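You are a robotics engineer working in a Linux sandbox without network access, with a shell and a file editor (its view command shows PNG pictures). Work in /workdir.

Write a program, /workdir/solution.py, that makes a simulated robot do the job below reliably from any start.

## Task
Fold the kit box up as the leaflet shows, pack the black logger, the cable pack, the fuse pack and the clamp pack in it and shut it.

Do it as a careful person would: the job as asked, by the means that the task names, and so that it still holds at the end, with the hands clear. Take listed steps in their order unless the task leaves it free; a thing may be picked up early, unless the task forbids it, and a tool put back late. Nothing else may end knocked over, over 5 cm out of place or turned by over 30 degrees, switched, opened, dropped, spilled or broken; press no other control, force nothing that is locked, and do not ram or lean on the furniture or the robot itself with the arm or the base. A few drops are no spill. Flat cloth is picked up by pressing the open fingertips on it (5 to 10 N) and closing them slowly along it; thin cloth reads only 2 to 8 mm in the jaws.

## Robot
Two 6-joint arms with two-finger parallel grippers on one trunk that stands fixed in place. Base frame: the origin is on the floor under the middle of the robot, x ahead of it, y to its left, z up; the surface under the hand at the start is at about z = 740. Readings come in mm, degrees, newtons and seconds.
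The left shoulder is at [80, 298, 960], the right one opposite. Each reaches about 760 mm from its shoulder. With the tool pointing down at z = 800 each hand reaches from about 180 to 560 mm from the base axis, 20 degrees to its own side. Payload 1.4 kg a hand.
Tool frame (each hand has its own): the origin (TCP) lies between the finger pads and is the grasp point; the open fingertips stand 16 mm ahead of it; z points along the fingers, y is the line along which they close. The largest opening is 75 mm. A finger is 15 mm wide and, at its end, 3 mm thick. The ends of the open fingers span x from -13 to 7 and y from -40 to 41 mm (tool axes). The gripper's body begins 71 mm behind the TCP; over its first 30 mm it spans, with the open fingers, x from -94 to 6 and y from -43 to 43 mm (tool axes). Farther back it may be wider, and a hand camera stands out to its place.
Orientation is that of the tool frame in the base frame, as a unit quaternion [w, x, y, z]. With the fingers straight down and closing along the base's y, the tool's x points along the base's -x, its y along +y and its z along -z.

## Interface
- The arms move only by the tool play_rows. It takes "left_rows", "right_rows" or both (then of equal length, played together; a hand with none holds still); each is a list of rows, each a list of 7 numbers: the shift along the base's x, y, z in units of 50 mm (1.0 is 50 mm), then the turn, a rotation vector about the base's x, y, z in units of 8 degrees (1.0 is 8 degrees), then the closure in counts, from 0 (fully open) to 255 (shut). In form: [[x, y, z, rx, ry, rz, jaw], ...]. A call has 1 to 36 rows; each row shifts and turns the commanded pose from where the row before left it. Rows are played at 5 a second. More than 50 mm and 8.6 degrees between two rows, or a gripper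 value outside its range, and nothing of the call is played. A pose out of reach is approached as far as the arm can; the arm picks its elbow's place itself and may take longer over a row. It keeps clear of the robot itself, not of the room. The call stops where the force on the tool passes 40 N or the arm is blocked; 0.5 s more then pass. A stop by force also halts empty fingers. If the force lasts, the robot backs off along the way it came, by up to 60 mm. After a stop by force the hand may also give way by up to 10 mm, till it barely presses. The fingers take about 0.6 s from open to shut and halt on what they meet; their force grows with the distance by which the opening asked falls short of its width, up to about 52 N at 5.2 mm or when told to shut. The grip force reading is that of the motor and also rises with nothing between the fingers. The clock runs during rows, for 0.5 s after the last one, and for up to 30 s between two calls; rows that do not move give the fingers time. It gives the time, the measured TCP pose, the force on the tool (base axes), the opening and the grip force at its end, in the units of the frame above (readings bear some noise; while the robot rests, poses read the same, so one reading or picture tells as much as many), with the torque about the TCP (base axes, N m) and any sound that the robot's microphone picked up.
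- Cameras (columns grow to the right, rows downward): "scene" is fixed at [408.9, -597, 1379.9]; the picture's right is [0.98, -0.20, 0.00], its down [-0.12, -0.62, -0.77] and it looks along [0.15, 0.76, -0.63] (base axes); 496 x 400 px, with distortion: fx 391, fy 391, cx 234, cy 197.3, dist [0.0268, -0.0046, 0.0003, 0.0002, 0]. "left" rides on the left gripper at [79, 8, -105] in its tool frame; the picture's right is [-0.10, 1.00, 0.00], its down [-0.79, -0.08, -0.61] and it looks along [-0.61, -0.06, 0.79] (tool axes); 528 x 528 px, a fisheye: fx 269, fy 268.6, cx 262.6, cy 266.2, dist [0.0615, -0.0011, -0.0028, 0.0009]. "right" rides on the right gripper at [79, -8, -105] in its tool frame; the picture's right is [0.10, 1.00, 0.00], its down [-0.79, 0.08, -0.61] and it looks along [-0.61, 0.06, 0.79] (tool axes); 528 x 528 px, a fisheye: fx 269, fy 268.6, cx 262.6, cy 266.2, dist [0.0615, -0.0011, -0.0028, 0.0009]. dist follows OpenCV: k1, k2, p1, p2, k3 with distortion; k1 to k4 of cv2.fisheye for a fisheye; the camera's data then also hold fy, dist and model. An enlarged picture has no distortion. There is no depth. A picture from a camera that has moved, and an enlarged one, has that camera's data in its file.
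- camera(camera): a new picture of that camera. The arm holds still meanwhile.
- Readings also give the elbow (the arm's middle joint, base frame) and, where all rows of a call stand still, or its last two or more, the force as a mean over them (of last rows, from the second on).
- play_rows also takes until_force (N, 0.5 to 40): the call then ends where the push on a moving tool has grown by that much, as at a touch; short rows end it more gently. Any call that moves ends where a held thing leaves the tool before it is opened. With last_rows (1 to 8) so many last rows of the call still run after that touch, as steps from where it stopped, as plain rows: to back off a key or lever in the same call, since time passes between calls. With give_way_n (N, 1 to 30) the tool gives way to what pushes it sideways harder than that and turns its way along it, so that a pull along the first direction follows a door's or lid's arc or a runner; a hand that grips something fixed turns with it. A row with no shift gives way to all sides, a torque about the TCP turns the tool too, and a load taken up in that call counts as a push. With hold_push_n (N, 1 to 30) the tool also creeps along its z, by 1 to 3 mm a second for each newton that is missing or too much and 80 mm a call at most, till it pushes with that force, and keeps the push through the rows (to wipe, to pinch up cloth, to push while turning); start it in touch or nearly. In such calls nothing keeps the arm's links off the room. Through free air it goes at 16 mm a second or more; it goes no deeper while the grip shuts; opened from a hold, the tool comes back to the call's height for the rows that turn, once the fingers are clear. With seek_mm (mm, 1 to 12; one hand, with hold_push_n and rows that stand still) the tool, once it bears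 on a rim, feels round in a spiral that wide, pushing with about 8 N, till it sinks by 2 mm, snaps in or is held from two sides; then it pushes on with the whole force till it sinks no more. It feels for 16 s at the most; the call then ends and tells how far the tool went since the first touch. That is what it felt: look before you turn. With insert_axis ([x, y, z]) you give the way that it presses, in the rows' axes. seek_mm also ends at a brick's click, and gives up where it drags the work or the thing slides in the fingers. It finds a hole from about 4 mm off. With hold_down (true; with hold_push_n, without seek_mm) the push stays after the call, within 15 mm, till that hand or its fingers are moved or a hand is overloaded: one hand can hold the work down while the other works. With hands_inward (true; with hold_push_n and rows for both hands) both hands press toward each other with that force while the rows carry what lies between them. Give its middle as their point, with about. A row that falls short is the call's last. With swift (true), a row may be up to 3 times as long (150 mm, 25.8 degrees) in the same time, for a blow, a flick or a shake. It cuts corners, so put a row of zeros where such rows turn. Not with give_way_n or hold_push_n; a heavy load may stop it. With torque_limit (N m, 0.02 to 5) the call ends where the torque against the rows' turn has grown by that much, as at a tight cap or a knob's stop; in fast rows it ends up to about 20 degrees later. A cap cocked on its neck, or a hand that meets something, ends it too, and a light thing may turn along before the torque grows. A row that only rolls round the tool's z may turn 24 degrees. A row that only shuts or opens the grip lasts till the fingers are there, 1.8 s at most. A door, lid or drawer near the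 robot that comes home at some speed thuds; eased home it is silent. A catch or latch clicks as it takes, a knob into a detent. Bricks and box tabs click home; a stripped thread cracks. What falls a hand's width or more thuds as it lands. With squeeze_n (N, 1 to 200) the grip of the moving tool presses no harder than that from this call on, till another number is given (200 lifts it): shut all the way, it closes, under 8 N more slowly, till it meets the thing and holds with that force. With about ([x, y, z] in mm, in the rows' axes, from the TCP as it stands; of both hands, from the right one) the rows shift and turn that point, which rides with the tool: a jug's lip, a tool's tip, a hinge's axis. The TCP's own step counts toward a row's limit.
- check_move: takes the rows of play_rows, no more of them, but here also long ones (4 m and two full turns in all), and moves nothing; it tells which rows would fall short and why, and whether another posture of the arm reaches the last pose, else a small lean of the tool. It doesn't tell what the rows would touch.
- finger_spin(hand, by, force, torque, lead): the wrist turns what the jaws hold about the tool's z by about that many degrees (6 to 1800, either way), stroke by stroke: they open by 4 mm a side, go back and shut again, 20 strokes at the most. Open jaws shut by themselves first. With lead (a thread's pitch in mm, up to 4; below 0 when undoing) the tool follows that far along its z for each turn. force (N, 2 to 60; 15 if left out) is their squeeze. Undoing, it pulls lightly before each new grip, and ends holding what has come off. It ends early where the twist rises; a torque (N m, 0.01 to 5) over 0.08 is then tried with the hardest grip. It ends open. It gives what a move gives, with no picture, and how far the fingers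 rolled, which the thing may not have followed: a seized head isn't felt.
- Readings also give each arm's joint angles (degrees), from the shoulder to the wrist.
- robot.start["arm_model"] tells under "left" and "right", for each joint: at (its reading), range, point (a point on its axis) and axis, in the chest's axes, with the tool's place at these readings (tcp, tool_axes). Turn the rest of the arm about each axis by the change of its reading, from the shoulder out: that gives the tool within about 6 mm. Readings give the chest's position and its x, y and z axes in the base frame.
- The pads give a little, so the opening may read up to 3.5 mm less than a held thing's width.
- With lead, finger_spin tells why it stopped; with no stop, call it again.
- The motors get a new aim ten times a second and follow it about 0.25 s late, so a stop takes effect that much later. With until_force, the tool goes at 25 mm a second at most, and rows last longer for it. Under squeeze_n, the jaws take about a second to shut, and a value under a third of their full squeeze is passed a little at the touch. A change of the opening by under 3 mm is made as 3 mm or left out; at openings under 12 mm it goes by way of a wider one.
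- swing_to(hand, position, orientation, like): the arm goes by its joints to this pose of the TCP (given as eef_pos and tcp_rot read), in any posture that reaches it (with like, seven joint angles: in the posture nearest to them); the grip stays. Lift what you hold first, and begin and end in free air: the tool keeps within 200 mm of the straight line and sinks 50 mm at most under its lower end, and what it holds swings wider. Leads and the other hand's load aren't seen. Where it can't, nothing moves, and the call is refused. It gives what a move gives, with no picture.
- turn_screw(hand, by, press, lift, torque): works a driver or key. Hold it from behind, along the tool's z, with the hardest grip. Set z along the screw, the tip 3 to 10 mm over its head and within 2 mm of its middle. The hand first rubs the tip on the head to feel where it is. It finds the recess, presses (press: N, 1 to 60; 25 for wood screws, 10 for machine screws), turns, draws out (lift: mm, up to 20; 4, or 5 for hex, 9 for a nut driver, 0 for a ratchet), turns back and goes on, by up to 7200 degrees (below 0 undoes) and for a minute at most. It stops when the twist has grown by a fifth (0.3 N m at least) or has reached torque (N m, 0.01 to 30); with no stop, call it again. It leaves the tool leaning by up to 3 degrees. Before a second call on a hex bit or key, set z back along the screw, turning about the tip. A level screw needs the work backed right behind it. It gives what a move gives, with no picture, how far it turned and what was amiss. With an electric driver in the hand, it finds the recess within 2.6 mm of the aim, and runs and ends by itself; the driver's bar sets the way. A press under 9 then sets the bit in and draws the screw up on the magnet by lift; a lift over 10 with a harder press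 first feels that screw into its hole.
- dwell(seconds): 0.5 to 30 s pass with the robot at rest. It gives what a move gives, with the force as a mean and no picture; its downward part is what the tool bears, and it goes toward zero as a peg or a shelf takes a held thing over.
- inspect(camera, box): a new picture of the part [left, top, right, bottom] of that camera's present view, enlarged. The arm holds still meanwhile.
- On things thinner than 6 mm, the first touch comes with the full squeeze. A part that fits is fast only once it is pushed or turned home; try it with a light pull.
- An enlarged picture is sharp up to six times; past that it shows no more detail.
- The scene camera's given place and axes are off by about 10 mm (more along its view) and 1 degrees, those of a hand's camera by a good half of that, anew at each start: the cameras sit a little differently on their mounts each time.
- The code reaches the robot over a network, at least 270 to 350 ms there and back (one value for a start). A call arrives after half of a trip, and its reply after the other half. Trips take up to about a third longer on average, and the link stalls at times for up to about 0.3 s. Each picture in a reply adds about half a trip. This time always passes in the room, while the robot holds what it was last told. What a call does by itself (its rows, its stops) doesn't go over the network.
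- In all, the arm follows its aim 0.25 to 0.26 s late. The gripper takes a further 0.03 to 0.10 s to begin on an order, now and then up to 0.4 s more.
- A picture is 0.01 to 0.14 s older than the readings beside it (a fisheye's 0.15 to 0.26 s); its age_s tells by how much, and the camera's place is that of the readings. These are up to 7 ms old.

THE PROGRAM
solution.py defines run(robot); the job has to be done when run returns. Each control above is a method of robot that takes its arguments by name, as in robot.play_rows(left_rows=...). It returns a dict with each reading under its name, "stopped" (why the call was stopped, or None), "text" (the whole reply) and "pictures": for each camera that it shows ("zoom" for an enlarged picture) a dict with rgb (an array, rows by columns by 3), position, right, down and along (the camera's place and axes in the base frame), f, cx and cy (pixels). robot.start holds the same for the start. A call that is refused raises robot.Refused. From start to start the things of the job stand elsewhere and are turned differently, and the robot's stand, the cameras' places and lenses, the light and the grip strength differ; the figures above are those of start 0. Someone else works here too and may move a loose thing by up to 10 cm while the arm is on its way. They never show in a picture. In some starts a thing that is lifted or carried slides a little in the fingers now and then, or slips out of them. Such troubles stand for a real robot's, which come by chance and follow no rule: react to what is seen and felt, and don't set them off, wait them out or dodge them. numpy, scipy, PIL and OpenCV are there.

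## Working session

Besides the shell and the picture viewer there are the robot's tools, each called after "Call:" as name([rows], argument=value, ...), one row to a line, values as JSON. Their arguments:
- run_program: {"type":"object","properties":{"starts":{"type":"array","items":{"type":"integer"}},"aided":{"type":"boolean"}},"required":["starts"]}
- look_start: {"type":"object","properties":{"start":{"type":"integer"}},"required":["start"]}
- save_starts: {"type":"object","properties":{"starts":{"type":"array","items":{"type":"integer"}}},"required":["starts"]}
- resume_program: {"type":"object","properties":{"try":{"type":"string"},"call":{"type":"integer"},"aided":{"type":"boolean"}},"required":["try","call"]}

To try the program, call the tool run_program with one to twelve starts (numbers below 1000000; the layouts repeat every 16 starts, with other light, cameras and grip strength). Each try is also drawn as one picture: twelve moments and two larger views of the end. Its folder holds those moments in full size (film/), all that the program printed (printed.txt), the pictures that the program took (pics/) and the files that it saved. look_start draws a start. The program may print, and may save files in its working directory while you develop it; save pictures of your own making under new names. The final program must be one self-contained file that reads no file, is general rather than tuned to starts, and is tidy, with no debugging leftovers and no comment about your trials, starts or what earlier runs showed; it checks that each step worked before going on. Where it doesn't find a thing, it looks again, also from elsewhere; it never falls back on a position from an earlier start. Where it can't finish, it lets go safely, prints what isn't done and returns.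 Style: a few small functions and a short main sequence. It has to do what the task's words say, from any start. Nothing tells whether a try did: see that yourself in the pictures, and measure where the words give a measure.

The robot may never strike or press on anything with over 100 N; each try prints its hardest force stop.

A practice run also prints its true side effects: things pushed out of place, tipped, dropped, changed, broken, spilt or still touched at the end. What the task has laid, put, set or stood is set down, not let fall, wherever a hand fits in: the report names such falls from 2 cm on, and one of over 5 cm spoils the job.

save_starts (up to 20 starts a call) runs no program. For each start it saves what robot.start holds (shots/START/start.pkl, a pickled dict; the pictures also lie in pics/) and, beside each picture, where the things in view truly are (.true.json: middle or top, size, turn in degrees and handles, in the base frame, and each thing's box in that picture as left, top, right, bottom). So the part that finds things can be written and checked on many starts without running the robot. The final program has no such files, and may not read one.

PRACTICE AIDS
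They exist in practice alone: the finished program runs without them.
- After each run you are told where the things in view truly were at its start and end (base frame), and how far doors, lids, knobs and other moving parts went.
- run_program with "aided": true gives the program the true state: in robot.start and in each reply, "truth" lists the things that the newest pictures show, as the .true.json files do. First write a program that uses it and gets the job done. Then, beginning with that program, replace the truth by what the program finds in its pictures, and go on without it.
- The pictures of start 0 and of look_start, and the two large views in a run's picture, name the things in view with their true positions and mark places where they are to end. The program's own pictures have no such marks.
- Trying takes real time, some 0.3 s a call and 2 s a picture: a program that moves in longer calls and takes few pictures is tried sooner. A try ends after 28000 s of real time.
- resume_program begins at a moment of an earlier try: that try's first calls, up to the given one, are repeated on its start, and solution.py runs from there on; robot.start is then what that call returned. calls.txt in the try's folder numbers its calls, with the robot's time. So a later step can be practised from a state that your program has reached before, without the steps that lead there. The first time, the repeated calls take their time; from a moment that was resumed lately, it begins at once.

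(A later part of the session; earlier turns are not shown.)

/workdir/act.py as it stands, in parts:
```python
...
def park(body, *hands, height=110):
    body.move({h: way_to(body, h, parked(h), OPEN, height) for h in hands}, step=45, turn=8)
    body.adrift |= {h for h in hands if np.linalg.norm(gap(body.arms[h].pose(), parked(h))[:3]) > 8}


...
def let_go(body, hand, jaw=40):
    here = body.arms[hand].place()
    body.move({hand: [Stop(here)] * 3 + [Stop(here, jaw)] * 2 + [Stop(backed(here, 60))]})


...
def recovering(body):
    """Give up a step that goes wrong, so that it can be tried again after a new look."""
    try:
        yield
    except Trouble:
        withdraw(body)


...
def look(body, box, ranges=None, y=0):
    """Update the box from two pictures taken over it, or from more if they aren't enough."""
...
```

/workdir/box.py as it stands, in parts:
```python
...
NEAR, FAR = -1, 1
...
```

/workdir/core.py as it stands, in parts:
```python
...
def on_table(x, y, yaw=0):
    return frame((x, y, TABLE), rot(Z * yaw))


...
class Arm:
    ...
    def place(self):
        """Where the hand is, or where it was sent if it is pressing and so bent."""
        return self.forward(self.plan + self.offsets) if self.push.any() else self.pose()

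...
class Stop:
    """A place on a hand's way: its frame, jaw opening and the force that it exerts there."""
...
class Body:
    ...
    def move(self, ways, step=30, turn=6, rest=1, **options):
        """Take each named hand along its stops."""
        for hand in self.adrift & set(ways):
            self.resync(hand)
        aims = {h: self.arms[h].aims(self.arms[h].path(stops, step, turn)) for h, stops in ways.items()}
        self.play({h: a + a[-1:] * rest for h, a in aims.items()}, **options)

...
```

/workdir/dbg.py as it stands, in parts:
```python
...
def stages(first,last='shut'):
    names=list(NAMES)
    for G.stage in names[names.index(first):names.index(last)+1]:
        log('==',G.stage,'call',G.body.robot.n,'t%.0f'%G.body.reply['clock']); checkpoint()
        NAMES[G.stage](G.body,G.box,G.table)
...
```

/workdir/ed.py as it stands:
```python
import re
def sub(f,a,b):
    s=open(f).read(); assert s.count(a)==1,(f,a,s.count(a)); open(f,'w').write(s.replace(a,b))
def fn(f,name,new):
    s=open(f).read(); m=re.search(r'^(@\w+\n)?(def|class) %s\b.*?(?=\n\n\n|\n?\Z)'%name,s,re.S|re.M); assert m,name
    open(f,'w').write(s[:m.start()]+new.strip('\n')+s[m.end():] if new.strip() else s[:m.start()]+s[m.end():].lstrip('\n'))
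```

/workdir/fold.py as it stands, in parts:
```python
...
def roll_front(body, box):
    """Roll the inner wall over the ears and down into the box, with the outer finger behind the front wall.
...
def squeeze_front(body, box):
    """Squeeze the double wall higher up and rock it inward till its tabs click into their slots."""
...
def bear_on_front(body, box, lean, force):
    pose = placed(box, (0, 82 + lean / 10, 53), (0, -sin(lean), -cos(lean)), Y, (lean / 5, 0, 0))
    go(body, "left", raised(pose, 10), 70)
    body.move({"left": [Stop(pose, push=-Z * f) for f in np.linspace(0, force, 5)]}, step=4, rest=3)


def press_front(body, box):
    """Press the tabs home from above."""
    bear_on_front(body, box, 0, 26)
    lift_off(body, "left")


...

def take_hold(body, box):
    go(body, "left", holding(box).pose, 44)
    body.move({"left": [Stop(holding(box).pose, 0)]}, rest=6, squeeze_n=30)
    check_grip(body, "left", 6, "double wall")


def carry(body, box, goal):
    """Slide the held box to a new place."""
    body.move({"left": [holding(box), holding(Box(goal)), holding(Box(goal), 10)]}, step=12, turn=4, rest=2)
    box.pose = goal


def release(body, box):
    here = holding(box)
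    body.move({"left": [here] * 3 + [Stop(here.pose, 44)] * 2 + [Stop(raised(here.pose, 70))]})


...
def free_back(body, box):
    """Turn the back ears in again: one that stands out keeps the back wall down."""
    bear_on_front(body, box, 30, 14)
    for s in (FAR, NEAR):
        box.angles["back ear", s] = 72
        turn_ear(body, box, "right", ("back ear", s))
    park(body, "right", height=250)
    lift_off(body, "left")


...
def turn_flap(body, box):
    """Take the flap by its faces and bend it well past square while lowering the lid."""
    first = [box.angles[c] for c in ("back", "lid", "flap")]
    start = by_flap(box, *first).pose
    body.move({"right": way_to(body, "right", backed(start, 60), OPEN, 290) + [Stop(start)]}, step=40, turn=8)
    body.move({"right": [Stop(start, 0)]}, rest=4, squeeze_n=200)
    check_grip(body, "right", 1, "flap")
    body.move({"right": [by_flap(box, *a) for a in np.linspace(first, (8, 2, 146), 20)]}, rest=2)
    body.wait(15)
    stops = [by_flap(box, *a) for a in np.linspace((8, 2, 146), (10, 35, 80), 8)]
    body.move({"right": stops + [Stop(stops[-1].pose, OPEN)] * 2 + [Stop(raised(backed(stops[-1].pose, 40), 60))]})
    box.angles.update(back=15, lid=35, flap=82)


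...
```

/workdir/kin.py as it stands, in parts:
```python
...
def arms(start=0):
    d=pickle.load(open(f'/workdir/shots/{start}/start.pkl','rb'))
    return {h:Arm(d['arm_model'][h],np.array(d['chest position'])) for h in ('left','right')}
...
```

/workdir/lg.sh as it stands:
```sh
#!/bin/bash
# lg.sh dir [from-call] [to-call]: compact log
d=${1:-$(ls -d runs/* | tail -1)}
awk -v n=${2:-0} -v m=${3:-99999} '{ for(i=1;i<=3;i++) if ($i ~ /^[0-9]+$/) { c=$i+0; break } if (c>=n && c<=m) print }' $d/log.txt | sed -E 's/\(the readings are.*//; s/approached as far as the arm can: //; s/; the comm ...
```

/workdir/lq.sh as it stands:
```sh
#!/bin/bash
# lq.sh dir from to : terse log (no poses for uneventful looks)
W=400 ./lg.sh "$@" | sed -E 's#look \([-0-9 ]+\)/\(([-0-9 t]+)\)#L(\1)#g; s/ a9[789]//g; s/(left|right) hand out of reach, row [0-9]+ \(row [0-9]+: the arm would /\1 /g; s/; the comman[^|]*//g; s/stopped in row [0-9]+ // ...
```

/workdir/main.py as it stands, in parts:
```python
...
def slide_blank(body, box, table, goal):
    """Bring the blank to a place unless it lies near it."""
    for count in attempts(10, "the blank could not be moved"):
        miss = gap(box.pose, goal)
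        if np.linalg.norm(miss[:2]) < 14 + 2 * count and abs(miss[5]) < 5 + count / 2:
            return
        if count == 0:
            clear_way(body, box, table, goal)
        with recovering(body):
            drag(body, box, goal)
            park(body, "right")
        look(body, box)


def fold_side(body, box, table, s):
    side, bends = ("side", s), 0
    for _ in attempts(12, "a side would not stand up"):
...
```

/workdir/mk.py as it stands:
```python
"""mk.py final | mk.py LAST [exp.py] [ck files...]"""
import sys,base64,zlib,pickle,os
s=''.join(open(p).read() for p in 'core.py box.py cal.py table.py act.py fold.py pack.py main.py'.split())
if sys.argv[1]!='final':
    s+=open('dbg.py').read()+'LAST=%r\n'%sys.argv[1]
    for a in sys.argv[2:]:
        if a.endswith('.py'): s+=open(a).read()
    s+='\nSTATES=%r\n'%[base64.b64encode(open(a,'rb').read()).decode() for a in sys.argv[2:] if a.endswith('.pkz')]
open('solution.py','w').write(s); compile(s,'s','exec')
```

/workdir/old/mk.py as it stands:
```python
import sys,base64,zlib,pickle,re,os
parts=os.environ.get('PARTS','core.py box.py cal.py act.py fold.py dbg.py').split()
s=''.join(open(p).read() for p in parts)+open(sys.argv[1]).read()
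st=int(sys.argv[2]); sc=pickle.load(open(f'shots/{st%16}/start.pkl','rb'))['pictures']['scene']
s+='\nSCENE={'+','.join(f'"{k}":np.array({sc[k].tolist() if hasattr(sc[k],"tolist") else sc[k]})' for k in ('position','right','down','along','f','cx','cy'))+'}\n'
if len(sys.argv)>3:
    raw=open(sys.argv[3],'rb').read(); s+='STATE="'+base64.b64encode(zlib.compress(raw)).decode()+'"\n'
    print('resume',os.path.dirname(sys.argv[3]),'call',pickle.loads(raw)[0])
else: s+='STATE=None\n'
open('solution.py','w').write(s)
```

```bash
cd /workdir && python3 - <<'E'
from ed import *
sub('main.py','''        with recovering(body):
            if count % 2:
                press_front(body, box)
            if pushed and angles["back"] < 9:
                free_back(body, box)
            take_hold(body, box)
            if angles["lid"] < 18 and angles["back"] < 10:
''','''        jammed, pushed = pushed and angles["back"] < 9, False
        with recovering(body):
            if count % 2:
                press_front(body, box)
            if jammed:
                free_back(body, box)
            take_hold(body, box)
            if angles["lid"] < 18 and angles["back"] < 10 and angles["flap"] < 40:
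''')
sub('fold.py','''    bear_on_front(body, box, 30, 14)
''','''    take_hold(body, box)
    carry(body, box, on_table(372, 35))
    release(body, box)
    bear_on_front(body, box, 30, 14)
''')
sub('fold.py','np.linspace(first, (8, 2, 146), 20)','np.linspace(first, (8, 2, 141), 20)')
sub('fold.py','np.linspace((8, 2, 146), (10, 35, 80), 8)','np.linspace((8, 2, 141), (10, 35, 78), 8)')
sub('fold.py','box.angles.update(back=15, lid=35, flap=82)','box.angles.update(back=12, lid=30, flap=80)')
E
cat pack.py table.py
```

```text
# ---------------------------------------------------------------- moving packs

SHUTTING = 380, 30, 10
SLOTS = {"fuse pack": (44, -32), "clamp pack": (40, 30), "cable pack": (-34, -31), "black logger": (-37, 30)}


def hand_for(pose):
    return "left" if pose[1, 3] > 0 else "right"


def safe_height(box, start, end):
    """How high a hand with a pack has to go between two frames to clear the box."""
    rims = box.rims().reshape(-1, 3)
    way = np.linspace(start[:2, 3], end[:2, 3], 20)
    near = np.linalg.norm(rims[:, None, :2] - way, axis=2).min(1) < 62
    return rims[near, 2].max(initial=TABLE + 20) - TABLE + 30


def fly(body, box, hand, pose, jaw=None):
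    """Take an empty hand to a pose high above the table."""
    height = max(110, safe_height(box, body.arms[hand].place(), pose) + 10)
    body.move({hand: way_to(body, hand, pose, jaw, height)}, step=45, turn=8, rest=2)


def sight(body, box, table, name, near, hand):
    """Look at a place from close by. Gives the frame of the pack if it lies there."""
    spot = np.clip(near[:3, 3], (300, -450, 0), (750, table.side - 115, np.inf))
    radius = np.linalg.norm((spot - body.arms[hand].points[0])[:2])
    view = backed(reaching(body, hand, spot, np.interp(radius, (300, 380, 620), (-5, 5, 34))), 115)
    with suppress(Trouble):
        fly(body, box, hand, at_height(view, safe_height(box, view, view)), OPEN)
    pose, quality = fit_pack(body, name, body.picture(hand), near)
    return pose if quality > 0.5 else None


def overview(body, box, x, y, lean):
    shots = []
    for hand in HANDS:
        fly(body, box, hand, reaching(body, hand, vec(x, y * side_of(hand), TABLE + 240), lean), OPEN)
        shots.append(body.picture(hand))
    return shots


def find_pack(body, box, table, name, hand=None):
    """Look for a pack where it last was, then from other places over the whole table."""
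    spots, shots = [table.packs[name]], []
    for view in ((300, 270, 10), (380, 190, 20), (330, 310, 25), None):
        for spot in spots:
            eye = hand or hand_for(spot)
            pose = sight(body, box, table, name, spot, eye)
            if pose is not None:
                table.packs[name] = pose
                return eye
            fly(body, box, eye, parked(eye))
        if view:
            shots += overview(body, box, *view)
            spots, hand = table.spots(body, name, shots) + [box.pose @ frame(Z * CARD)], None
    raise Trouble(f"the {name} was not found")


def obstacles(box, table, name):
    """Points on the standing parts of the box and on the other packs."""
    rims = box.rims().reshape(-1, 3)
    tops = [corners(other, pose)[4:] for other, pose in table.packs.items() if other != name]
    return np.vstack([rims[rims[:, 2] > TABLE + 10]] + [np.linspace(top, np.roll(top, 1, 0), 6).reshape(-1, 3) for top in tops])


def touched(pose, jaw, points, margin=0):
    """How many of the points lie within the hand, or within a margin round its upper part."""
    x, y, depth = (apply(inverse(pose), points) * [1, 1, -1]).T
    margin = margin * np.clip((depth - 70) / 40, 0, 1)
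    across = abs(y) < np.minimum(jaw / 2 + 4 + 0.25 * depth, 50) + margin
    along = (x > np.maximum(-8 - depth, -98) - margin / 3) & (x < np.where(depth > 112, 104, 9) + margin / 3)
    return int(((depth > -3) & across & along).sum())


class Grasp:
    """One way to take a pack: across its width or length, with the hand leaning to its camera's side by `tilt`."""

    def __init__(self, name, turn, tilt, spare):
        self.name, self.width = name, SIZES[name][1 if turn % 180 == 0 else 0]
        self.jaw = min(OPEN, self.width + spare)
        tip = vec(10 * sin(abs(tilt)) - 4, 0, 5 + max(0, -tilt) / 12)
        self.grip = frame(R=rot(Z * turn)) @ tool(tip, vec(sin(tilt), 0, -cos(tilt)), -X)

    def way(self, start, goal):
        ends = start @ self.grip, goal @ self.grip
        return [ends[0]] + [raised(blend(*ends, t), 60) for t in (0, 0.33, 0.66, 1)] + [ends[1]]

    def cost(self, arm, way, points, side):
        hits = touched(way[0], self.jaw, points, 30) + touched(way[-1], self.width + 12, points)
        wrist = arm.chain(arm.posture(way[0])[0])[1][4]
        beyond = max(side, *apply(way[0], HULL)[:, 1] + 10, wrist[1] + 70) - side
        return 3 * hits + 2 * int(beyond) + strain(arm, way)


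def best_grasp(body, box, table, name, hand, goals, turns, tilts):
    """The grasp and the goal that suit the arm and keep the hand clear, and what they still cost."""
    points, start, plans = obstacles(box, table, name), table.packs[name], []
    for tilt, spare, goal, turn, half in product(tilts, (26, 12), goals, turns, (0, 180)):
        grasp, end = Grasp(name, turn, tilt, spare), goal @ frame(R=rot(Z * half))
        way = grasp.way(start, end)
        if way[-1][0, 0] < 0.5:
            cost = grasp.cost(body.arms[hand], way, points, table.side)
            if cost == 0 and body.allows(hand, way[1::-1] + way[1:]):
                return cost, grasp, end
            plans.append((cost, grasp, end, way))
    for cost, grasp, end, way in sorted(plans, key=lambda plan: plan[0])[:10]:
        if body.allows(hand, way[1::-1] + way[1:]):
            return cost, grasp, end
    return np.inf, None, None


def pick_up(body, box, hand, grasp, pose):
    grip = pose @ grasp.grip
    fly(body, box, hand, backed(grip, 72), OPEN)
    seen, quality = fit_pack(body, grasp.name, body.picture(hand), pose)
    miss = gap(pose, seen)
    if quality < 0.45 or np.linalg.norm(miss[:2]) > 20:
        raise Trouble(f"the {grasp.name} has moved")
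    grip = frame(miss[:3]) @ grip
    body.move({hand: [Stop(raised(grip, 35), grasp.jaw)]})
    go(body, hand, grip, height=0)
    body.move({hand: [Stop(grip, 0)]}, rest=6, squeeze_n=25)
    if abs(body.arms[hand].width - grasp.width + 1) > 5:
        raise Trouble(f"the {grasp.name} is not in the jaws")


def set_down(body, hand, grasp, goal):
    grip = goal @ grasp.grip
    body.move({hand: [Stop(raised(grip, h)) for h in (50, 35, 22, 12, 6, 2, 0)] + [Stop(grip, push=-Z * 3)]}, step=20, rest=2)
    body.move({hand: [Stop(grip), Stop(grip, grasp.width + 12), Stop(grip), Stop(raised(grip, 25)), Stop(raised(grip, 75))]})


def carry_pack(body, box, hand, grasp, goal):
    """Take the held pack over its goal, no higher than is needed."""
    here, there = body.arms[hand].place(), goal @ grasp.grip
    height = safe_height(box, here, there)
    body.move({hand: [Stop(at_height(here, height)), Stop(at_height(there, height))]}, step=22, turn=5)
    check_grip(body, hand, grasp.width - 8, grasp.name)


def check_box(body, box, hand):
    seen = box.bent({})
    track(body, seen, [body.picture(hand)], {}, 0.88)
    if np.linalg.norm(gap(box.pose, seen.pose)[:2]) > 14:
        raise Trouble("the box has been moved")


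def move_pack(body, box, table, hand, grasp, goal):
    """Take a pack to its goal. If that goes wrong with the pack still held, it is put back."""
    start = table.packs[grasp.name]
    pick_up(body, box, hand, grasp, start)
    try:
        carry_pack(body, box, hand, grasp, goal)
        if goal[2, 3] > TABLE + 1:
            check_box(body, box, hand)
        set_down(body, hand, grasp, goal)
    except Trouble:
        if abs(body.arms[hand].width - grasp.width) < 6:
            carry_pack(body, box, hand, grasp, start)
            set_down(body, hand, grasp, start)
        raise
    table.packs[grasp.name] = goal


def free_places(body, table, name, hand, busy):
    """Places in easy reach, near a pack, where it would lie clear of the busy part of the table."""
    others = [cover(corners(other, pose)) for other, pose in table.packs.items() if other != name]
    taken = busy | ~table.free | cv2.dilate(np.max(others, 0), block(50, 50))
    radius = distances(body.arms[hand].points[0])
    cost = distances(table.packs[name][:, 3]) + 2 * np.maximum(0, abs(YS) - 340)
    places = []
    for yaw, size in ((0, SIZES[name][:2] + (16, 30)), (90, SIZES[name][1::-1] + (30, 16))):
        usable = (cv2.dilate(taken, block(*size)) == 0) & (radius > 255) & (radius < 450)
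        usable &= (XS > 300)[:, None] & (YS < table.side - 60)
        if usable.any():
            i, j = np.unravel_index(np.where(usable, cost, np.inf).argmin(), cost.shape)
            places.append(on_table(XS[i], YS[j], yaw))
    return places


def set_aside(body, box, table, name, hand, busy):
    """Move a pack to a free place. Where it lies too far out or in, it is taken with the hand leaning."""
    places = free_places(body, table, name, hand, busy)
    turns = (0, 180, 90, 270) if SIZES[name][0] < 63 else (0, 180)
    best = best_grasp(body, box, table, name, hand, places, turns, (12, 0, 24, -15, 36, -32))
    if best[0] > 70:
        raise Trouble(f"the {name} cannot be moved")
    move_pack(body, box, table, hand, *best[1:])


def clear_way(body, box, table, goal, doubt=0):
    """Move the packs aside that lie where the blank is to slide, or where the hands work on it."""
    parts = [Box(blend(box.pose, goal, t)).rims() for t in np.linspace(0, 1, 12)]
    busy = cover(*[panel for rims in parts for panel in np.split(rims, CUTS)],
                 apply(goal, [(-25, 0, 0), (-25, 220, 0), (45, 220, 0), (45, 0, 0)]))

    def in_way(name, margin):
        return (busy & cv2.dilate(cover(corners(name, table.packs[name])), block(2 * margin, 2 * margin))).any()

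    for name in SIZES:
        if in_way(name, doubt):
            for _ in range(4):
                hand = find_pack(body, box, table, name)
                if not in_way(name, 8):
                    break
                with recovering(body):
                    set_aside(body, box, table, name, hand, cv2.dilate(busy, block(30, 30)))
                park(body, hand)
            park(body, hand)


def slot_of(box, name):
    return box.pose @ frame((*SLOTS[name], CARD))


def lies_in_slot(box, table, name):
    """Whether a pack lies near its slot, and clear of where the wings and the flap come down."""
    pose = table.packs[name]
    x, y, _ = apply(inverse(box.pose), corners(name, pose)).T
    return np.linalg.norm(gap(slot_of(box, name), pose)[:2]) < 15 and abs(x).max() < 80 and abs(y).max() < 69


def stow(body, box, table, name, hand, limit):
    """Take a pack to its slot, or to a handier place first if that costs more than `limit`. Tells whether it went well."""
    with recovering(body):
        cost, *plan = best_grasp(body, box, table, name, hand, [slot_of(box, name)], (0, 180), (12, 0, 24))
        inside = abs(apply(inverse(box.pose), table.packs[name][:3, 3])[:2]).max() < 90
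        if cost < limit + 150 * inside:
            move_pack(body, box, table, hand, *plan)
        else:
            busy = cover(box.rims(), Box(on_table(*SHUTTING), box.angles).rims())
            set_aside(body, box, table, name, hand, cv2.dilate(busy, block(110, 110)))
        return True
    return False


# ---------------------------------------------------------------- the table and the packs

CELL = 3
XS, YS = np.arange(90, 760, CELL), np.arange(-520, 640, CELL)
SIZES = {"fuse pack": vec(50, 35, 17), "clamp pack": vec(60, 40, 18),
         "cable pack": vec(75, 45, 18), "black logger": vec(70, 40, 18)}
CORNERS = np.array([(x, y, z) for z in (0, 1) for x, y in ((-0.5, -0.5), (0.5, -0.5), (0.5, 0.5), (-0.5, 0.5))])


def block(length, width):
    return np.ones((int(length / CELL) | 1, int(width / CELL) | 1), "u1")


def cover(*shapes):
    """The cells of the table's map that lie under these sets of points."""
    mask = np.zeros((len(XS), len(YS)), "u1")
    for points in shapes:
        cells = (np.reshape(points, (-1, 3))[:, 1::-1] - [YS[0], XS[0]]) / CELL
        cv2.fillConvexPoly(mask, cv2.convexHull(np.round(cells).astype("i4")), 1)
    return mask


def distances(point):
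    return np.hypot(XS[:, None] - point[0], YS - point[1])


def closed(image, size):
    return cv2.morphologyEx(image, cv2.MORPH_CLOSE, np.ones((size | 1,) * 2, "u1"))


def colour_shares(rgb):
    return rgb / (rgb.sum(-1, keepdims=True) + 0.1)


def tint(name, rgb, cell):
    """How surely each cell of a top view has this pack's colour, from 0 to 1."""
    shade, shares = rgb.max(-1) / (closed(rgb.max(-1), 36 // cell) + 0.01), colour_shares(rgb)
    red, green, blue = np.moveaxis(shares, -1, 0)
    grey = 0.1 - np.ptp(shares, axis=-1)
    margin = {"fuse pack": np.minimum(green - blue - 0.165, red - green + 0.05),
              "clamp pack": np.minimum(green - red - 0.08, green - blue - 0.02),
              "cable pack": np.minimum(blue - red - 0.12, blue - green - 0.04),
              "black logger": np.minimum(0.15 - shade / 4, grey), "grey": grey}[name]
    return closed(np.clip(0.5 + margin / 0.08, 0, 1), 8 // cell)


class Table:
    """A map of the table: its near edge, how far to the left it surely goes, what else lies on it, and the packs."""

    def __init__(self, body, shots):
        views = [top_view(body, shot, XS, YS) for shot in shots]
        stack = np.ma.array([rgb for rgb, _ in views], mask=[np.dstack([~seen] * 3) for _, seen in views])
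        rgb = np.ma.median(stack, 0).filled(0).astype("f4")
        light = np.ma.array(rgb.mean(2), mask=(card_votes(rgb) > 0) | (abs(YS - 60) > 350))
        profile = np.ma.median(light, 1).filled(1)
        self.edge = XS[3 + np.argmax((profile[6:] - profile[:-6]) * (XS[3:-3] < 420))]
        coloured = (rgb[..., 2] > 1.25 * rgb[..., 0]) | (rgb.max(2) < 0.3)
        large = cv2.morphologyEx(cv2.dilate(coloured.astype("u1"), block(9, 9)), cv2.MORPH_OPEN, block(105, 105))
        reach = np.min([distances(arm.points[0]) for arm in body.arms.values()], 0)
        self.free = (cv2.dilate(large, block(15, 15)) == 0) & (XS > self.edge + 3)[:, None] & (reach < 680)
        self.packs = {name: self.spots(body, name, shots)[0] for name in SIZES}
        self.side = max(480, *(pose[1, 3] + 75 for pose in self.packs.values()))

    def spots(self, body, name, shots):
        """Rough places where a pack may lie: the patches of its colour and size, the likeliest first."""
        views = [top_view(body, shot, XS, YS, 9) for shot in shots]
        colour = sum(tint(name, rgb, CELL) * seen for rgb, seen in views) / (sum(seen for _, seen in views) + 0.01)
        colour = (colour * self.free).astype("f4")
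        score = cv2.GaussianBlur(colour, (0, 0), 18 / CELL) - 1.5 * cv2.GaussianBlur(colour, (0, 0), 50 / CELL)
        peaks = np.argwhere((score == cv2.dilate(score, block(120, 120))) & (score >= 0.6 * score.max()))
        return [frame((XS[i], YS[j], TABLE)) for i, j in sorted(peaks, key=lambda peak: -score[tuple(peak)])[:3]]


def corners(name, pose):
    return apply(pose, CORNERS * SIZES[name])


def fit_pack(body, name, shot, near, reach=45):
    """Frame of the pack that lies near this one, and how well the picture bears it out (1 at best).

    The logger shows by its dark rim on the table, but by its grey top against card."""
    span, top = np.arange(-reach - 60, reach + 61), near[2, 3] + SIZES[name][2]
    rgb, seen = top_view(body, shot, near[0, 3] + span, near[1, 3] + span, top - TABLE)
    coloured = np.mean(np.ptp(colour_shares(rgb[reach:-reach, reach:-reach]), axis=-1) > 0.13) > 0.38
    cue = "grey" if name == "black logger" and coloured else name
    votes, eye = ((2 * tint(cue, rgb, 1) - 1) * seen).astype("f4"), body.eye(shot)[:3, 3]

    def template(pose):
        def drawn(points):
            points = eye + (points - eye) * (top - eye[2]) / (points[:, 2:] - eye[2]) - pose[:3, 3]
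            outline = cv2.convexHull(np.round((points[:, 1::-1] + 60) * 8).astype("i4"))
            return cv2.fillConvexPoly(np.zeros((121, 121), "f4"), outline, 1, shift=3)

        shape = drawn(corners(name, pose)[4 * (cue == "grey"):])
        label = drawn(apply(pose, CORNERS[4:] * (SIZES[name] - [7, 7, 0]))) * (cue == "black logger")
        return 2 * shape - cv2.dilate(shape, np.ones((11, 11), "u1")) - label

    def match(pose):
        shape = template(pose)
        score = cv2.matchTemplate(votes, shape, cv2.TM_CCORR)
        i, j = np.unravel_index(score.argmax(), score.shape)
        return score[i, j], score[i, j] / abs(shape).sum(), frame(near[:3, 3] + (i - reach, j - reach, 0), pose[:3, :3])

    pose = near
    for turns in (range(-90, 90, 6), range(-6, 7)):
        _, quality, pose = max((match(pose @ frame(R=rot(Z * a))) for a in turns), key=lambda m: m[0])
    return pose, quality
```

```bash
cd /workdir && cat cal.py; for s in 0 4 ; do echo -n "st$s: "; ./lq.sh runs/104_start$s 0 9999 | grep -A1 '^== pack' | cut -c1-1900; done; grep -l -i "slip\|left the tool\|leaves" runs/10[1-4]_start*/log.txt
```

```text
# ---------------------------------------------------------------- calibration

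FINGERTIPS = np.array([[6.5, -39.6, 0], [6.5, 39.6, 0]])


def brightest(shots):
    """Each pixel at its brightest. Only the gripper stays dark."""
    return np.max([balanced(s).mean(2) for s in shots], 0)


def fingertips(shots, mount):
    """Pixels of the two open fingertips."""
    gray, found = brightest(shots), []
    for x0, y0 in project(shots[0], apply(inverse(mount), FINGERTIPS)).astype(int) - 35:
        part = gray[y0:y0 + 85, x0:x0 + 70]
        level = (np.percentile(part[-12:], 10) + np.median(part[:30])) / 2
        dark = cv2.resize(part, None, fx=4, fy=4, interpolation=cv2.INTER_CUBIC) < level
        labels = cv2.connectedComponents(dark.astype("u1"))[1]
        rows, columns = np.nonzero(labels == np.bincount(labels[-1][labels[-1] > 0]).argmax())
        found.append([x0 + (columns[rows < rows.min() + 8].mean() + 0.5) / 4 - 0.5, y0 + rows.min() / 4 - 0.5])
    return np.array(found)


def whitening(seen, spread):
    """Weights for the miss of a camera's frame, from the spread of the blank's fit and the arm's own scatter."""
    J = np.stack([gap(np.eye(4), inverse(seen) @ nudge(0.01 * e) @ seen) for e in np.eye(6)], 1) / 0.01
    return np.linalg.cholesky(np.linalg.inv(J @ spread @ J.T + np.diag([1.0] * 3 + [0.2 ** 2] * 3))).T


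def calibrate(body, shots, blank):
    """Fit joint offsets, camera mounts and the blank's place to pictures of the blank."""
    arms = [body.arms[h] for h in HANDS]
    tips = [fingertips([s for s in shots if s["hand"] == a.name], a.mount) for a in arms]
    lens = [next(s for s in shots if s["hand"] == a.name) for a in arms]
    views = [s for s in shots if s["count"] > 60]
    whiten = [whitening(s["seen"], s["spread"]) for s in views]
    prior = np.r_[np.tile([1, 2, 2, 3, 3, 3, 6, 6, 6, 0.6, 0.6, 0.6], 2), 1e3, 1e3, 1, 1e3]

    def place(x):
        return blank @ nudge(np.r_[x[24:27], 0, 0, x[27]])

    def misses(x):
        mounts = [a.mount @ nudge(x[12 * i + 6:]) for i, a in enumerate(arms)]
        out = [x / prior]
        for i in (0, 1):
            out.append((project(lens[i], apply(inverse(mounts[i]), FINGERTIPS)) - tips[i]).ravel() / 0.4)
        for shot, W in zip(views, whiten):
            i = HANDS.index(shot["hand"])
            eye = arms[i].forward(shot["q"] + x[12 * i:12 * i + 6]) @ mounts[i]
            out.append(W @ gap(np.eye(4), inverse(place(x) @ shot["seen"]) @ eye))
        return np.concatenate(out)

    x = minimise(misses, np.zeros(28))
    for i, arm in enumerate(arms):
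        arm.offsets, arm.mount = x[12 * i:12 * i + 6], arm.mount @ nudge(x[12 * i + 6:])
    return place(x)


def side_of(hand):
    return 1 if hand == "left" else -1


def parked(hand):
    return tool(vec(290, 315 * side_of(hand), 950), -Z, -X)


def tour(body, hand):
    """Pictures from postures that turn each of the arm's joints both ways."""
    s, shots = side_of(hand), []
    for x, y, height, forward, sideways, roll in (
            (330, 130, 130, 0, 0, 75), (400, 20, 110, 25, 15, 20), (480, 100, 130, 30, -20, -50),
            (460, 200, 100, 5, 20, 40), (330, 210, 150, -10, -20, -70), (360, 60, 90, 15, -25, -20),
            (380, 280, 170, 15, 10, 0)):
        place = vec(x, y * s, TABLE + height)
        d = place - body.arms[hand].points[0]
        R = rot(Z * np.degrees(np.arctan2(d[1], d[0]))) @ rot((sideways * s, -forward, 0)) @ rot(Z * roll * s) @ DOWN
        body.move({hand: [Stop(frame(place, R), free=True)]}, step=45, turn=8, rest=2)
        shots.append(body.picture(hand))
    body.move({hand: [Stop(parked(hand), free=True)]}, step=45, turn=8, rest=2)
    return shots + [body.picture(hand)]


def survey(body):
    """Look at the table from many sides, find the blank and the packs, and calibrate both arms on the blank."""
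    shots = [dict(body.robot.start["pictures"][h], hand=h, q=body.arms[h].q) for h in HANDS]
    for hand in HANDS:
        body.resync(hand)
    body.move({h: [Stop(parked(h), OPEN)] for h in HANDS})
    for hand in HANDS:
        shots += tour(body, hand)
        gripper = brightest([s for s in shots if s["hand"] == hand]) < 0.42
        body.arms[hand].blind = cv2.dilate(gripper.astype("u1"), np.ones((9, 9), "u1"))
    box = find_blank(body, shots)
    for shot in shots:
        eye = body.eye(shot)
        found, shot["count"], _, shot["spread"] = fit_edges([(shot, eye)], box, (), [30] * 3 + [6] * 3, (30, 18, 10, 5, 3))
        shot["seen"] = inverse(found.pose) @ eye
    if sum(shot["count"] > 60 for shot in shots) < 8:
        raise Trouble("the flat box was not found")
    box.pose = calibrate(body, shots, box.pose)
    return box, Table(body, shots)
st0: == pack call 406 t1168|406 press_front|413 L(389 75 8)|420 see fuse l (335 404 y0) q0.73 /(351 401 y0)|420 best_grasp fuse pack left c0|423 see fuse l (336 405 y-3) q0.73 /(351 401 y0)|421 pick_up left fuse w34.4 jaw61 tilt12|w34.4 427 check_box left a96,96,96|432 see fuse l (431 48 y10) q0.79 /(438 49 y8)|433 L(389 75 8)|440 see clamp l (629 461 y7) q0.79 /(637 454 y5)|440 best_grasp clamp pack left c43|441 best_grasp clamp pack left c0|444 see clamp l (630 460 y5) q0.82 /(637 454 y5)|442 pick_up left clamp w38.9 jaw66 tilt36|w38.9 441 set_aside clamp pack left|453 see clamp l (498 341 y-1) q0.77 /(509 337 y0)|453 best_grasp clamp pack left c0|456 see clamp l (498 342 y-1) q0.78 /(509 337 y0)|454 pick_up left clamp w38.9 jaw66 tilt12|w38.9 460 check_box left a96,96,96|465 see clamp l (410 110 y14) q0.68 /(420 110 y8)|466 L(389 75 8)|473 see cable r (587 -214 y21) q0.76 /(596 -217 y20)|473 best_grasp cable pack right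 c0|476 see cable r (589 -216 y21) q0.79 /(596 -217 y20)|474 pick_up right cable w43.7 jaw71 tilt24|w43.7 480 check_box right a95,95,95|485 see cable r (349 41 y12) q0.74 /(358 38 y8)|486 L(389 76 8)|493 see black r (359 -238 y2) q0.78 /(372 -238 y1)|493 best_grasp black logger right c0|496 see black r (361 -237 y1) q0.77 /(372 -238 y1)|494 pick_up right black w39.2 jaw66 tilt12|w39.2 501 check_box right a95,95,95|506 see black r (338 103 y9) q0.78 /(346 98 y8)|507 L(389 76 8) back=35/36
== shut call 511 t1408|516 L(389 32 10)|r[-3,3,0] r[-1,-1,-1] l[1,0,-3] r[-1,-1,-2] 521 lower_lid /(390 30 9) back=/90 lid=/64|527 tuck_flap /(391 29 9) back=/88~ lid=/94 flap=/86|536 L(391 29 9) back=82/88~ lid=98/94 a96,98|
st4: == pack call 436 t1238|436 press_front|445 L(380 68 8)|452 see fuse l (374 523 y-40) q0.88 /(381 515 y-39)|452 best_grasp fuse pack left c0|455 see fuse l (372 523 y-38) q0.93 /(381 515 y-39)|453 pick_up left fuse w34.6 jaw61 tilt24|w34.3 460 check_box left a95,95,95|465 see fuse l (431 48 y-170) q0.80 /(429 45 y-171)|466 L(380 68 8)|473 see clamp l (195 440 y14) q0.80 /(204 436 y12)|473 best_grasp clamp pack left c62|474 best_grasp clamp pack left c13|477 see clamp l (211 395 y71) q-0.05 /(204 359 y5)|475 pick_up left TROUBLE w75/75|474 set_aside clamp pack left TROUBLE w75/75|477 WD|480 L(380 68 8)|488 see clamp l (150 395 y-36) q-0.08 /(204 359 y5)|495 see clamp l (198 363 y7) q0.79 /(204 359 y5)|CM: short: row 7, 13, 14, 15, 17, 18, 19, 21, 22, 23 (row 7: the arm woul CM: short: row 7, 13, 14, 15, 17, 18, 19, 21, 22, 23 (row 7: the arm woul CM: short: row 5, 6, 7, 9, 10, 11, 13, 14, 15, 17, 18, 19, 21, 22, 23, 25 CM: short: row 5, 6, 7, 9, 10, 11, 13, 14, 15, 17, 18, 19, 21, 22, 23, 25 CM: short: row 3, 4, 5, 6, 7, 8, 9, 10, 11, 12, 13 (row 3: the arm would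 CM: short: row 3, 4, 5, 6, 7, 8|505 best_grasp clamp pack left c10|508 see clamp l (196 362 y7) q0.80 /(204 359 y5)|506 pick_up left clamp w38.9 jaw66 tilt32|w38.9 505 set_aside clamp pack left|516 see clamp l (318 343 y-1) q0.77 /(323 338 y-1)|516 best_grasp clamp pack left c0|519 see clamp l (319 342 y-2) q0.77 /(323 338 y-1)|517 pick_up left clamp w38.9 jaw66 tilt0|w38.9 524 check_box left a96,96,96|529 see clamp l (414 101 y11) q0.73 /(414 99 y8)|530 L(380 68 8)|537 see cable r (455 -230 y3) q0.73 /(452 -231 y0)|537 best_grasp cable pack right c0|540 see cable r (455 -230 y2) q0.72 /(452 -231 y0)|538 pick_up right cable w43.7 jaw71 tilt12|w43.7 544 check_box right a91,91,91|549 see cable r (351 37 y10) q0.73 /(351 30 y7)|550 L(380 68 8)|557 see black r (306 -233 y-92) q0.76 /(303 -233 y-92)|557 best_grasp b
== shut call 574 t1520|578 L(380 32 9) lid=33/34~|r[-6,1,1] r[-3,-3,-1] l[-1,0,-2] r[-4,-2,-1] 583 lower_lid /(381 30 9) back=/90 lid=/60|589 tuck_flap /(382 30 9) back=/88~ lid=/94|598 L(382 30 9)|
runs/104_start0/log.txt
runs/104_start11/log.txt
runs/104_start5/log.txt
```

```bash
cd /workdir && grep -i -h "slip\|left the tool\|leaves" runs/10[1-4]_start*/log.txt | cut -c1-260; grep -i -l "slip" runs/*/printed.txt runs/*/calls.txt 2>/dev/null | head; for s in 0 5 11; do grep -i -B2 -A4 "slip\|left the tool\|leaves" runs/104_start$s/log.txt | cut -c1-200; echo; done
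```

```text
   TEXT 202 ['stopped in row 14 (left hand): the held thing left the tool; the commanded pose is now the measured one']
204 WITHDRAW stopped in row 14 (left hand): the held thing left the tool; the comma
w6.5    TEXT 111 ['stopped in row 13 (left hand): the held thing left the tool; the commanded pose is now the measured one']
113 WITHDRAW stopped in row 13 (left hand): the held thing left the tool; the comma
   TEXT 172 ['stopped in row 17 (left hand): the held thing left the tool; the commanded pose is now the measured one']
174 WITHDRAW stopped in row 17 (left hand): the held thing left the tool; the comma
187 look  (391 155 -0)/(402 154 0) be+=-13/-14 a99
w3.7 195 turn_ear left be+ 
   TEXT 202 ['stopped in row 14 (left hand): the held thing left the tool; the commanded pose is now the measured one']
199 turn_ear left be- TROUBLE w0/0
204 WITHDRAW stopped in row 14 (left hand): the held thing left the tool; the comma
210 look  (407 161 -8)/(417 158 -8) be-=10/10 be+=73/74 a99
214 drag  
219 look  (397 159 -3)/(407 156 -3)  a99
w2.2 227 turn_ear left be+ 

== ears call 162 t451
w3.6 166 turn_ear left be+ 
   TEXT 172 ['stopped in row 17 (left hand): the held thing left the tool; the commanded pose is now the measured one']
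169 turn_ear left be- TROUBLE w0/0
174 WITHDRAW stopped in row 17 (left hand): the held thing left the tool; the comma
180 look  (406 176 -9)/(408 165 -10) s-=82/77 be-=17/18 be+=78/75 a98
   TEXT 189 ["left hand out of reach, approached as far as the arm can: row 1 (row 1: the arm would meet the robot's body; short by 6.0 mm and 1.0 degrees)"]
184 drag  TROUBLE w0/0
191 WITHDRAW a pose was out of reach

99 lever_side -1 
103 look  (426 76 -2)/(418 82 -1) s-=37/36 a98
w6.5    TEXT 111 ['stopped in row 13 (left hand): the held thing left the tool; the commanded pose is now the measured one']
107 overbend_side -1 152 TROUBLE w2/75
113 WITHDRAW stopped in row 13 (left hand): the held thing left the tool; the comma
116 look  (459 78 -4)/(451 84 -3) s-=77/76 fe-=11/10 a98
120 drag  
125 look  (438 77 -2)/(429 83 -1)  a98
w2.2 129 overbend_side -1 152 
```

```bash
cd /workdir && cat > e1.py <<'E'
def experiment(body,box,table):
    body.move({"right":[Stop(body.arms['right'].place(), push=-Z*18)]})
    roll_front(body,box); squeeze_front(body,box); park(body,'left'); let_go(body,'right'); park(body,'right')
    look(body,box,y=30); press_front(body,box)
    box.angles.update(dict.fromkeys(("front", "top", "inner", *product(("side", "front ear"), (NEAR, FAR))), 90))
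    look(body,box)
    stages('lid','lid')
    free_back(body,box); look(body,box,{"back": (0, 60), "lid": (0, 70)},y=20)
E
python3 mk.py lid e1.py runs/104_start9/ck_0228.pkz && echo BUILT
```

```text
BUILT
```

Call:
resume_program(try="runs/104_start9", call=228, aided=true)

```text
start 9: the program ran to its end; ended at 1205 s after 189 calls; force stops 0; side effects: none; picture: runs/107_start9/film.png
truly, at the start (base frame, mm): kit box middle [352.0, 188.0, 741.0], turned 173.0 degrees; black logger middle [377.0, -212.0, 749.0], turned -164.0 degrees; kit box inside top [352.0, 186.0, 743.0], turned 173.0 degrees; cable pack middle [495.0, -160.0, 749.0], turned 111.0 degrees; fuse pack middle [430.0, 445.0, 748.0], turned -4.0 degrees; clamp pack middle [474.0, 512.0, 749.0], turned -1.0 degrees; kit box right lid wing middle [221.0, -19.0, 741.0], turned to 0.0 degrees (shut 90.0, open 0.0); kit box lid middle [327.0, -28.0, 741.0], turned to 0.0 degrees (shut 90.0, open 0.0); kit box lid flap middle [315.0, -129.0, 741.0], turned to 0.0 degrees (shut 90.0, open 0.0); kit box back wall middle [339.0, 77.0, 741.0], turned to -0.0 degrees (shut 90.0, open 0.0); kit box right back ear middle [224.0, 92.0, 741.0], turned to 0.0 degrees (shut 90.0, open 0.0); kit box left lid wing middle [432.0, -43.0, 741.0], turned to 0.0 degrees (shut 90.0, open 0.0); kit box right front ear middle [250.0, 313.0, 741.0], turned to -0.0 degrees (shut 90.0, open 0.0); kit box left back ear middle [455.0, 64.0, 741.0], turned to 0.0 degrees (shut 90.0, open 0.0); kit box right side middle [237.0, 202.0, 741.0], turned to 0.0 degrees (shut 90.0, open 0.0); kit box front wall middle [366.0, 298.0, 741.0], turned to -0.0 degrees (shut 90.0, open 0.0)
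truly, at the end (base frame, mm): kit box middle [367.0, 46.0, 741.0], turned 178.0 degrees; black logger middle [375.0, -216.0, 749.0], turned -168.0 degrees; kit box inside top [367.0, 44.0, 743.0], turned 178.0 degrees; cable pack middle [491.0, -220.0, 749.0], turned 179.0 degrees; fuse pack middle [430.0, 445.0, 748.0], turned -4.0 degrees; clamp pack middle [474.0, 512.0, 749.0], turned -1.0 degrees; kit box lid flap middle [357.0, -187.0, 892.0], turned to 81.6 degrees (shut 90.0, open 0.0); kit box right lid wing middle [273.0, -128.0, 832.0], turned to 91.6 degrees (shut 90.0, open 0.0); kit box lid middle [359.0, -143.0, 817.0], turned to 27.1 degrees (shut 90.0, open 0.0); folded blue t-shirt middle [407.0, -436.0, 769.0], turned -89.0 degrees; kit box left lid wing middle [447.0, -135.0, 832.0], turned to 88.6 degrees (shut 90.0, open 0.0); kit box wall top middle [370.0, 129.0, 791.0], turned to 85.9 degrees (shut 90.0, open 0.0); kit box right front ear middle [308.0, 132.0, 767.0], turned to 89.6 degrees (shut 90.0, open 0.0); folded blue t-shirt middle [424.0, -431.0, 749.0], turned -91.0 degrees; kit box front wall middle [370.0, 133.0, 766.0], turned to 89.4 degrees (shut 90.0, open 0.0); kit box inner wall middle [370.0, 126.0, 767.0], turned to 93.2 degrees (shut 90.0, open 0.0)
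truly, parts that move: kit box right lid wing turns from 90 (shut) to 0 (open) degrees: 0 at the start, -2.4 to 153.6 on the way, 91.6 at the end; kit box lid turns from 90 (shut) to 0 (open) degrees: 0 at the start, -0.8 to 96.5 on the way, 27.1 at the end; kit box lid flap turns from 90 (shut) to 0 (open) degrees: 0 at the start, -12.6 to 137.6 on the way, 81.6 at the end; kit box back wall turns from 90 (shut) to 0 (open) degrees: -0 at the start, -1.8 to 85.7 on the way, 19.4 at the end; kit box right back ear turns from 90 (shut) to 0 (open) degrees: 0 at the start, 0 to 146.7 on the way, 93.2 at the end; kit box left lid wing turns from 90 (shut) to 0 (open) degrees: 0 at the start, -2 to 153.3 on the way, 88.6 at the end; kit box right front ear turns from 90 (shut) to 0 (open) degrees: -0 at the start, -0 to 91.8 on the way, 89.6 at the end; kit box left back ear turns from 90 (shut) to 0 (open) degrees: 0 at the start, 0 to 154.1 on the way, 87.2 at the end
STOPPED lid the ear is not in the jaws
```

```bash
cd /workdir && ./lq.sh runs/107_start9 0 9999
```

```text
resumed 228 front|229 roll_front /(381 163 -1) front=/90 top=/71 inner=/109 s-=/90 fe-=/90 s+=/88 fe+=/90| 238 ['heard: click, click']|235 squeeze_front /(381 163 -1) top=/80 inner=/99|244 L(381 163 -1)|248 press_front|251 L(381 163 -1) top=90/89 inner=90/90 fe-=90/90
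== lid call 255 t699|257 raise_lid|266 L(379 103 1) lid=42/43~ be-=88/90 be+=79/78|270 press_front|276 raise_back 96|286 L(376 106 -1) top=90/86 back=15/15~ lid=47/47~|294 raise_back 96|304 L(377 104 0) top=90/83 back=36/36~ lid=52/51 be+=79/84|308 press_front|315 turn_wing 1|322 L(364 68 -35) top=90/89 back=25/35~ lid=43/47~ be+=79/81 w+=96/92|330 turn_wing -1|337 L(380 67 -17) back=22/22~ w-=86/92~|341 press_front|348 turn_flap|355 L(393 94 -1) back=12/12~ lid=31/32~ flap=80/82|363 raise_back 85|373 L(377 104 0) top=90/85 back=20/20 lid=36/36~|377 press_front|383 raise_back 85|393 L(376 101 0) back=38/38~ lid=40/39~ be+=79/85|405 turn_ear right be+| 411 ['the right forearm leant on something, up to 11 N']|409 turn_ear right be- TROUBLE w70/0|STOPPED the ear is not in the jaws|411 WD| 412 ['the right forearm leant on something, up to 7 N']|
```

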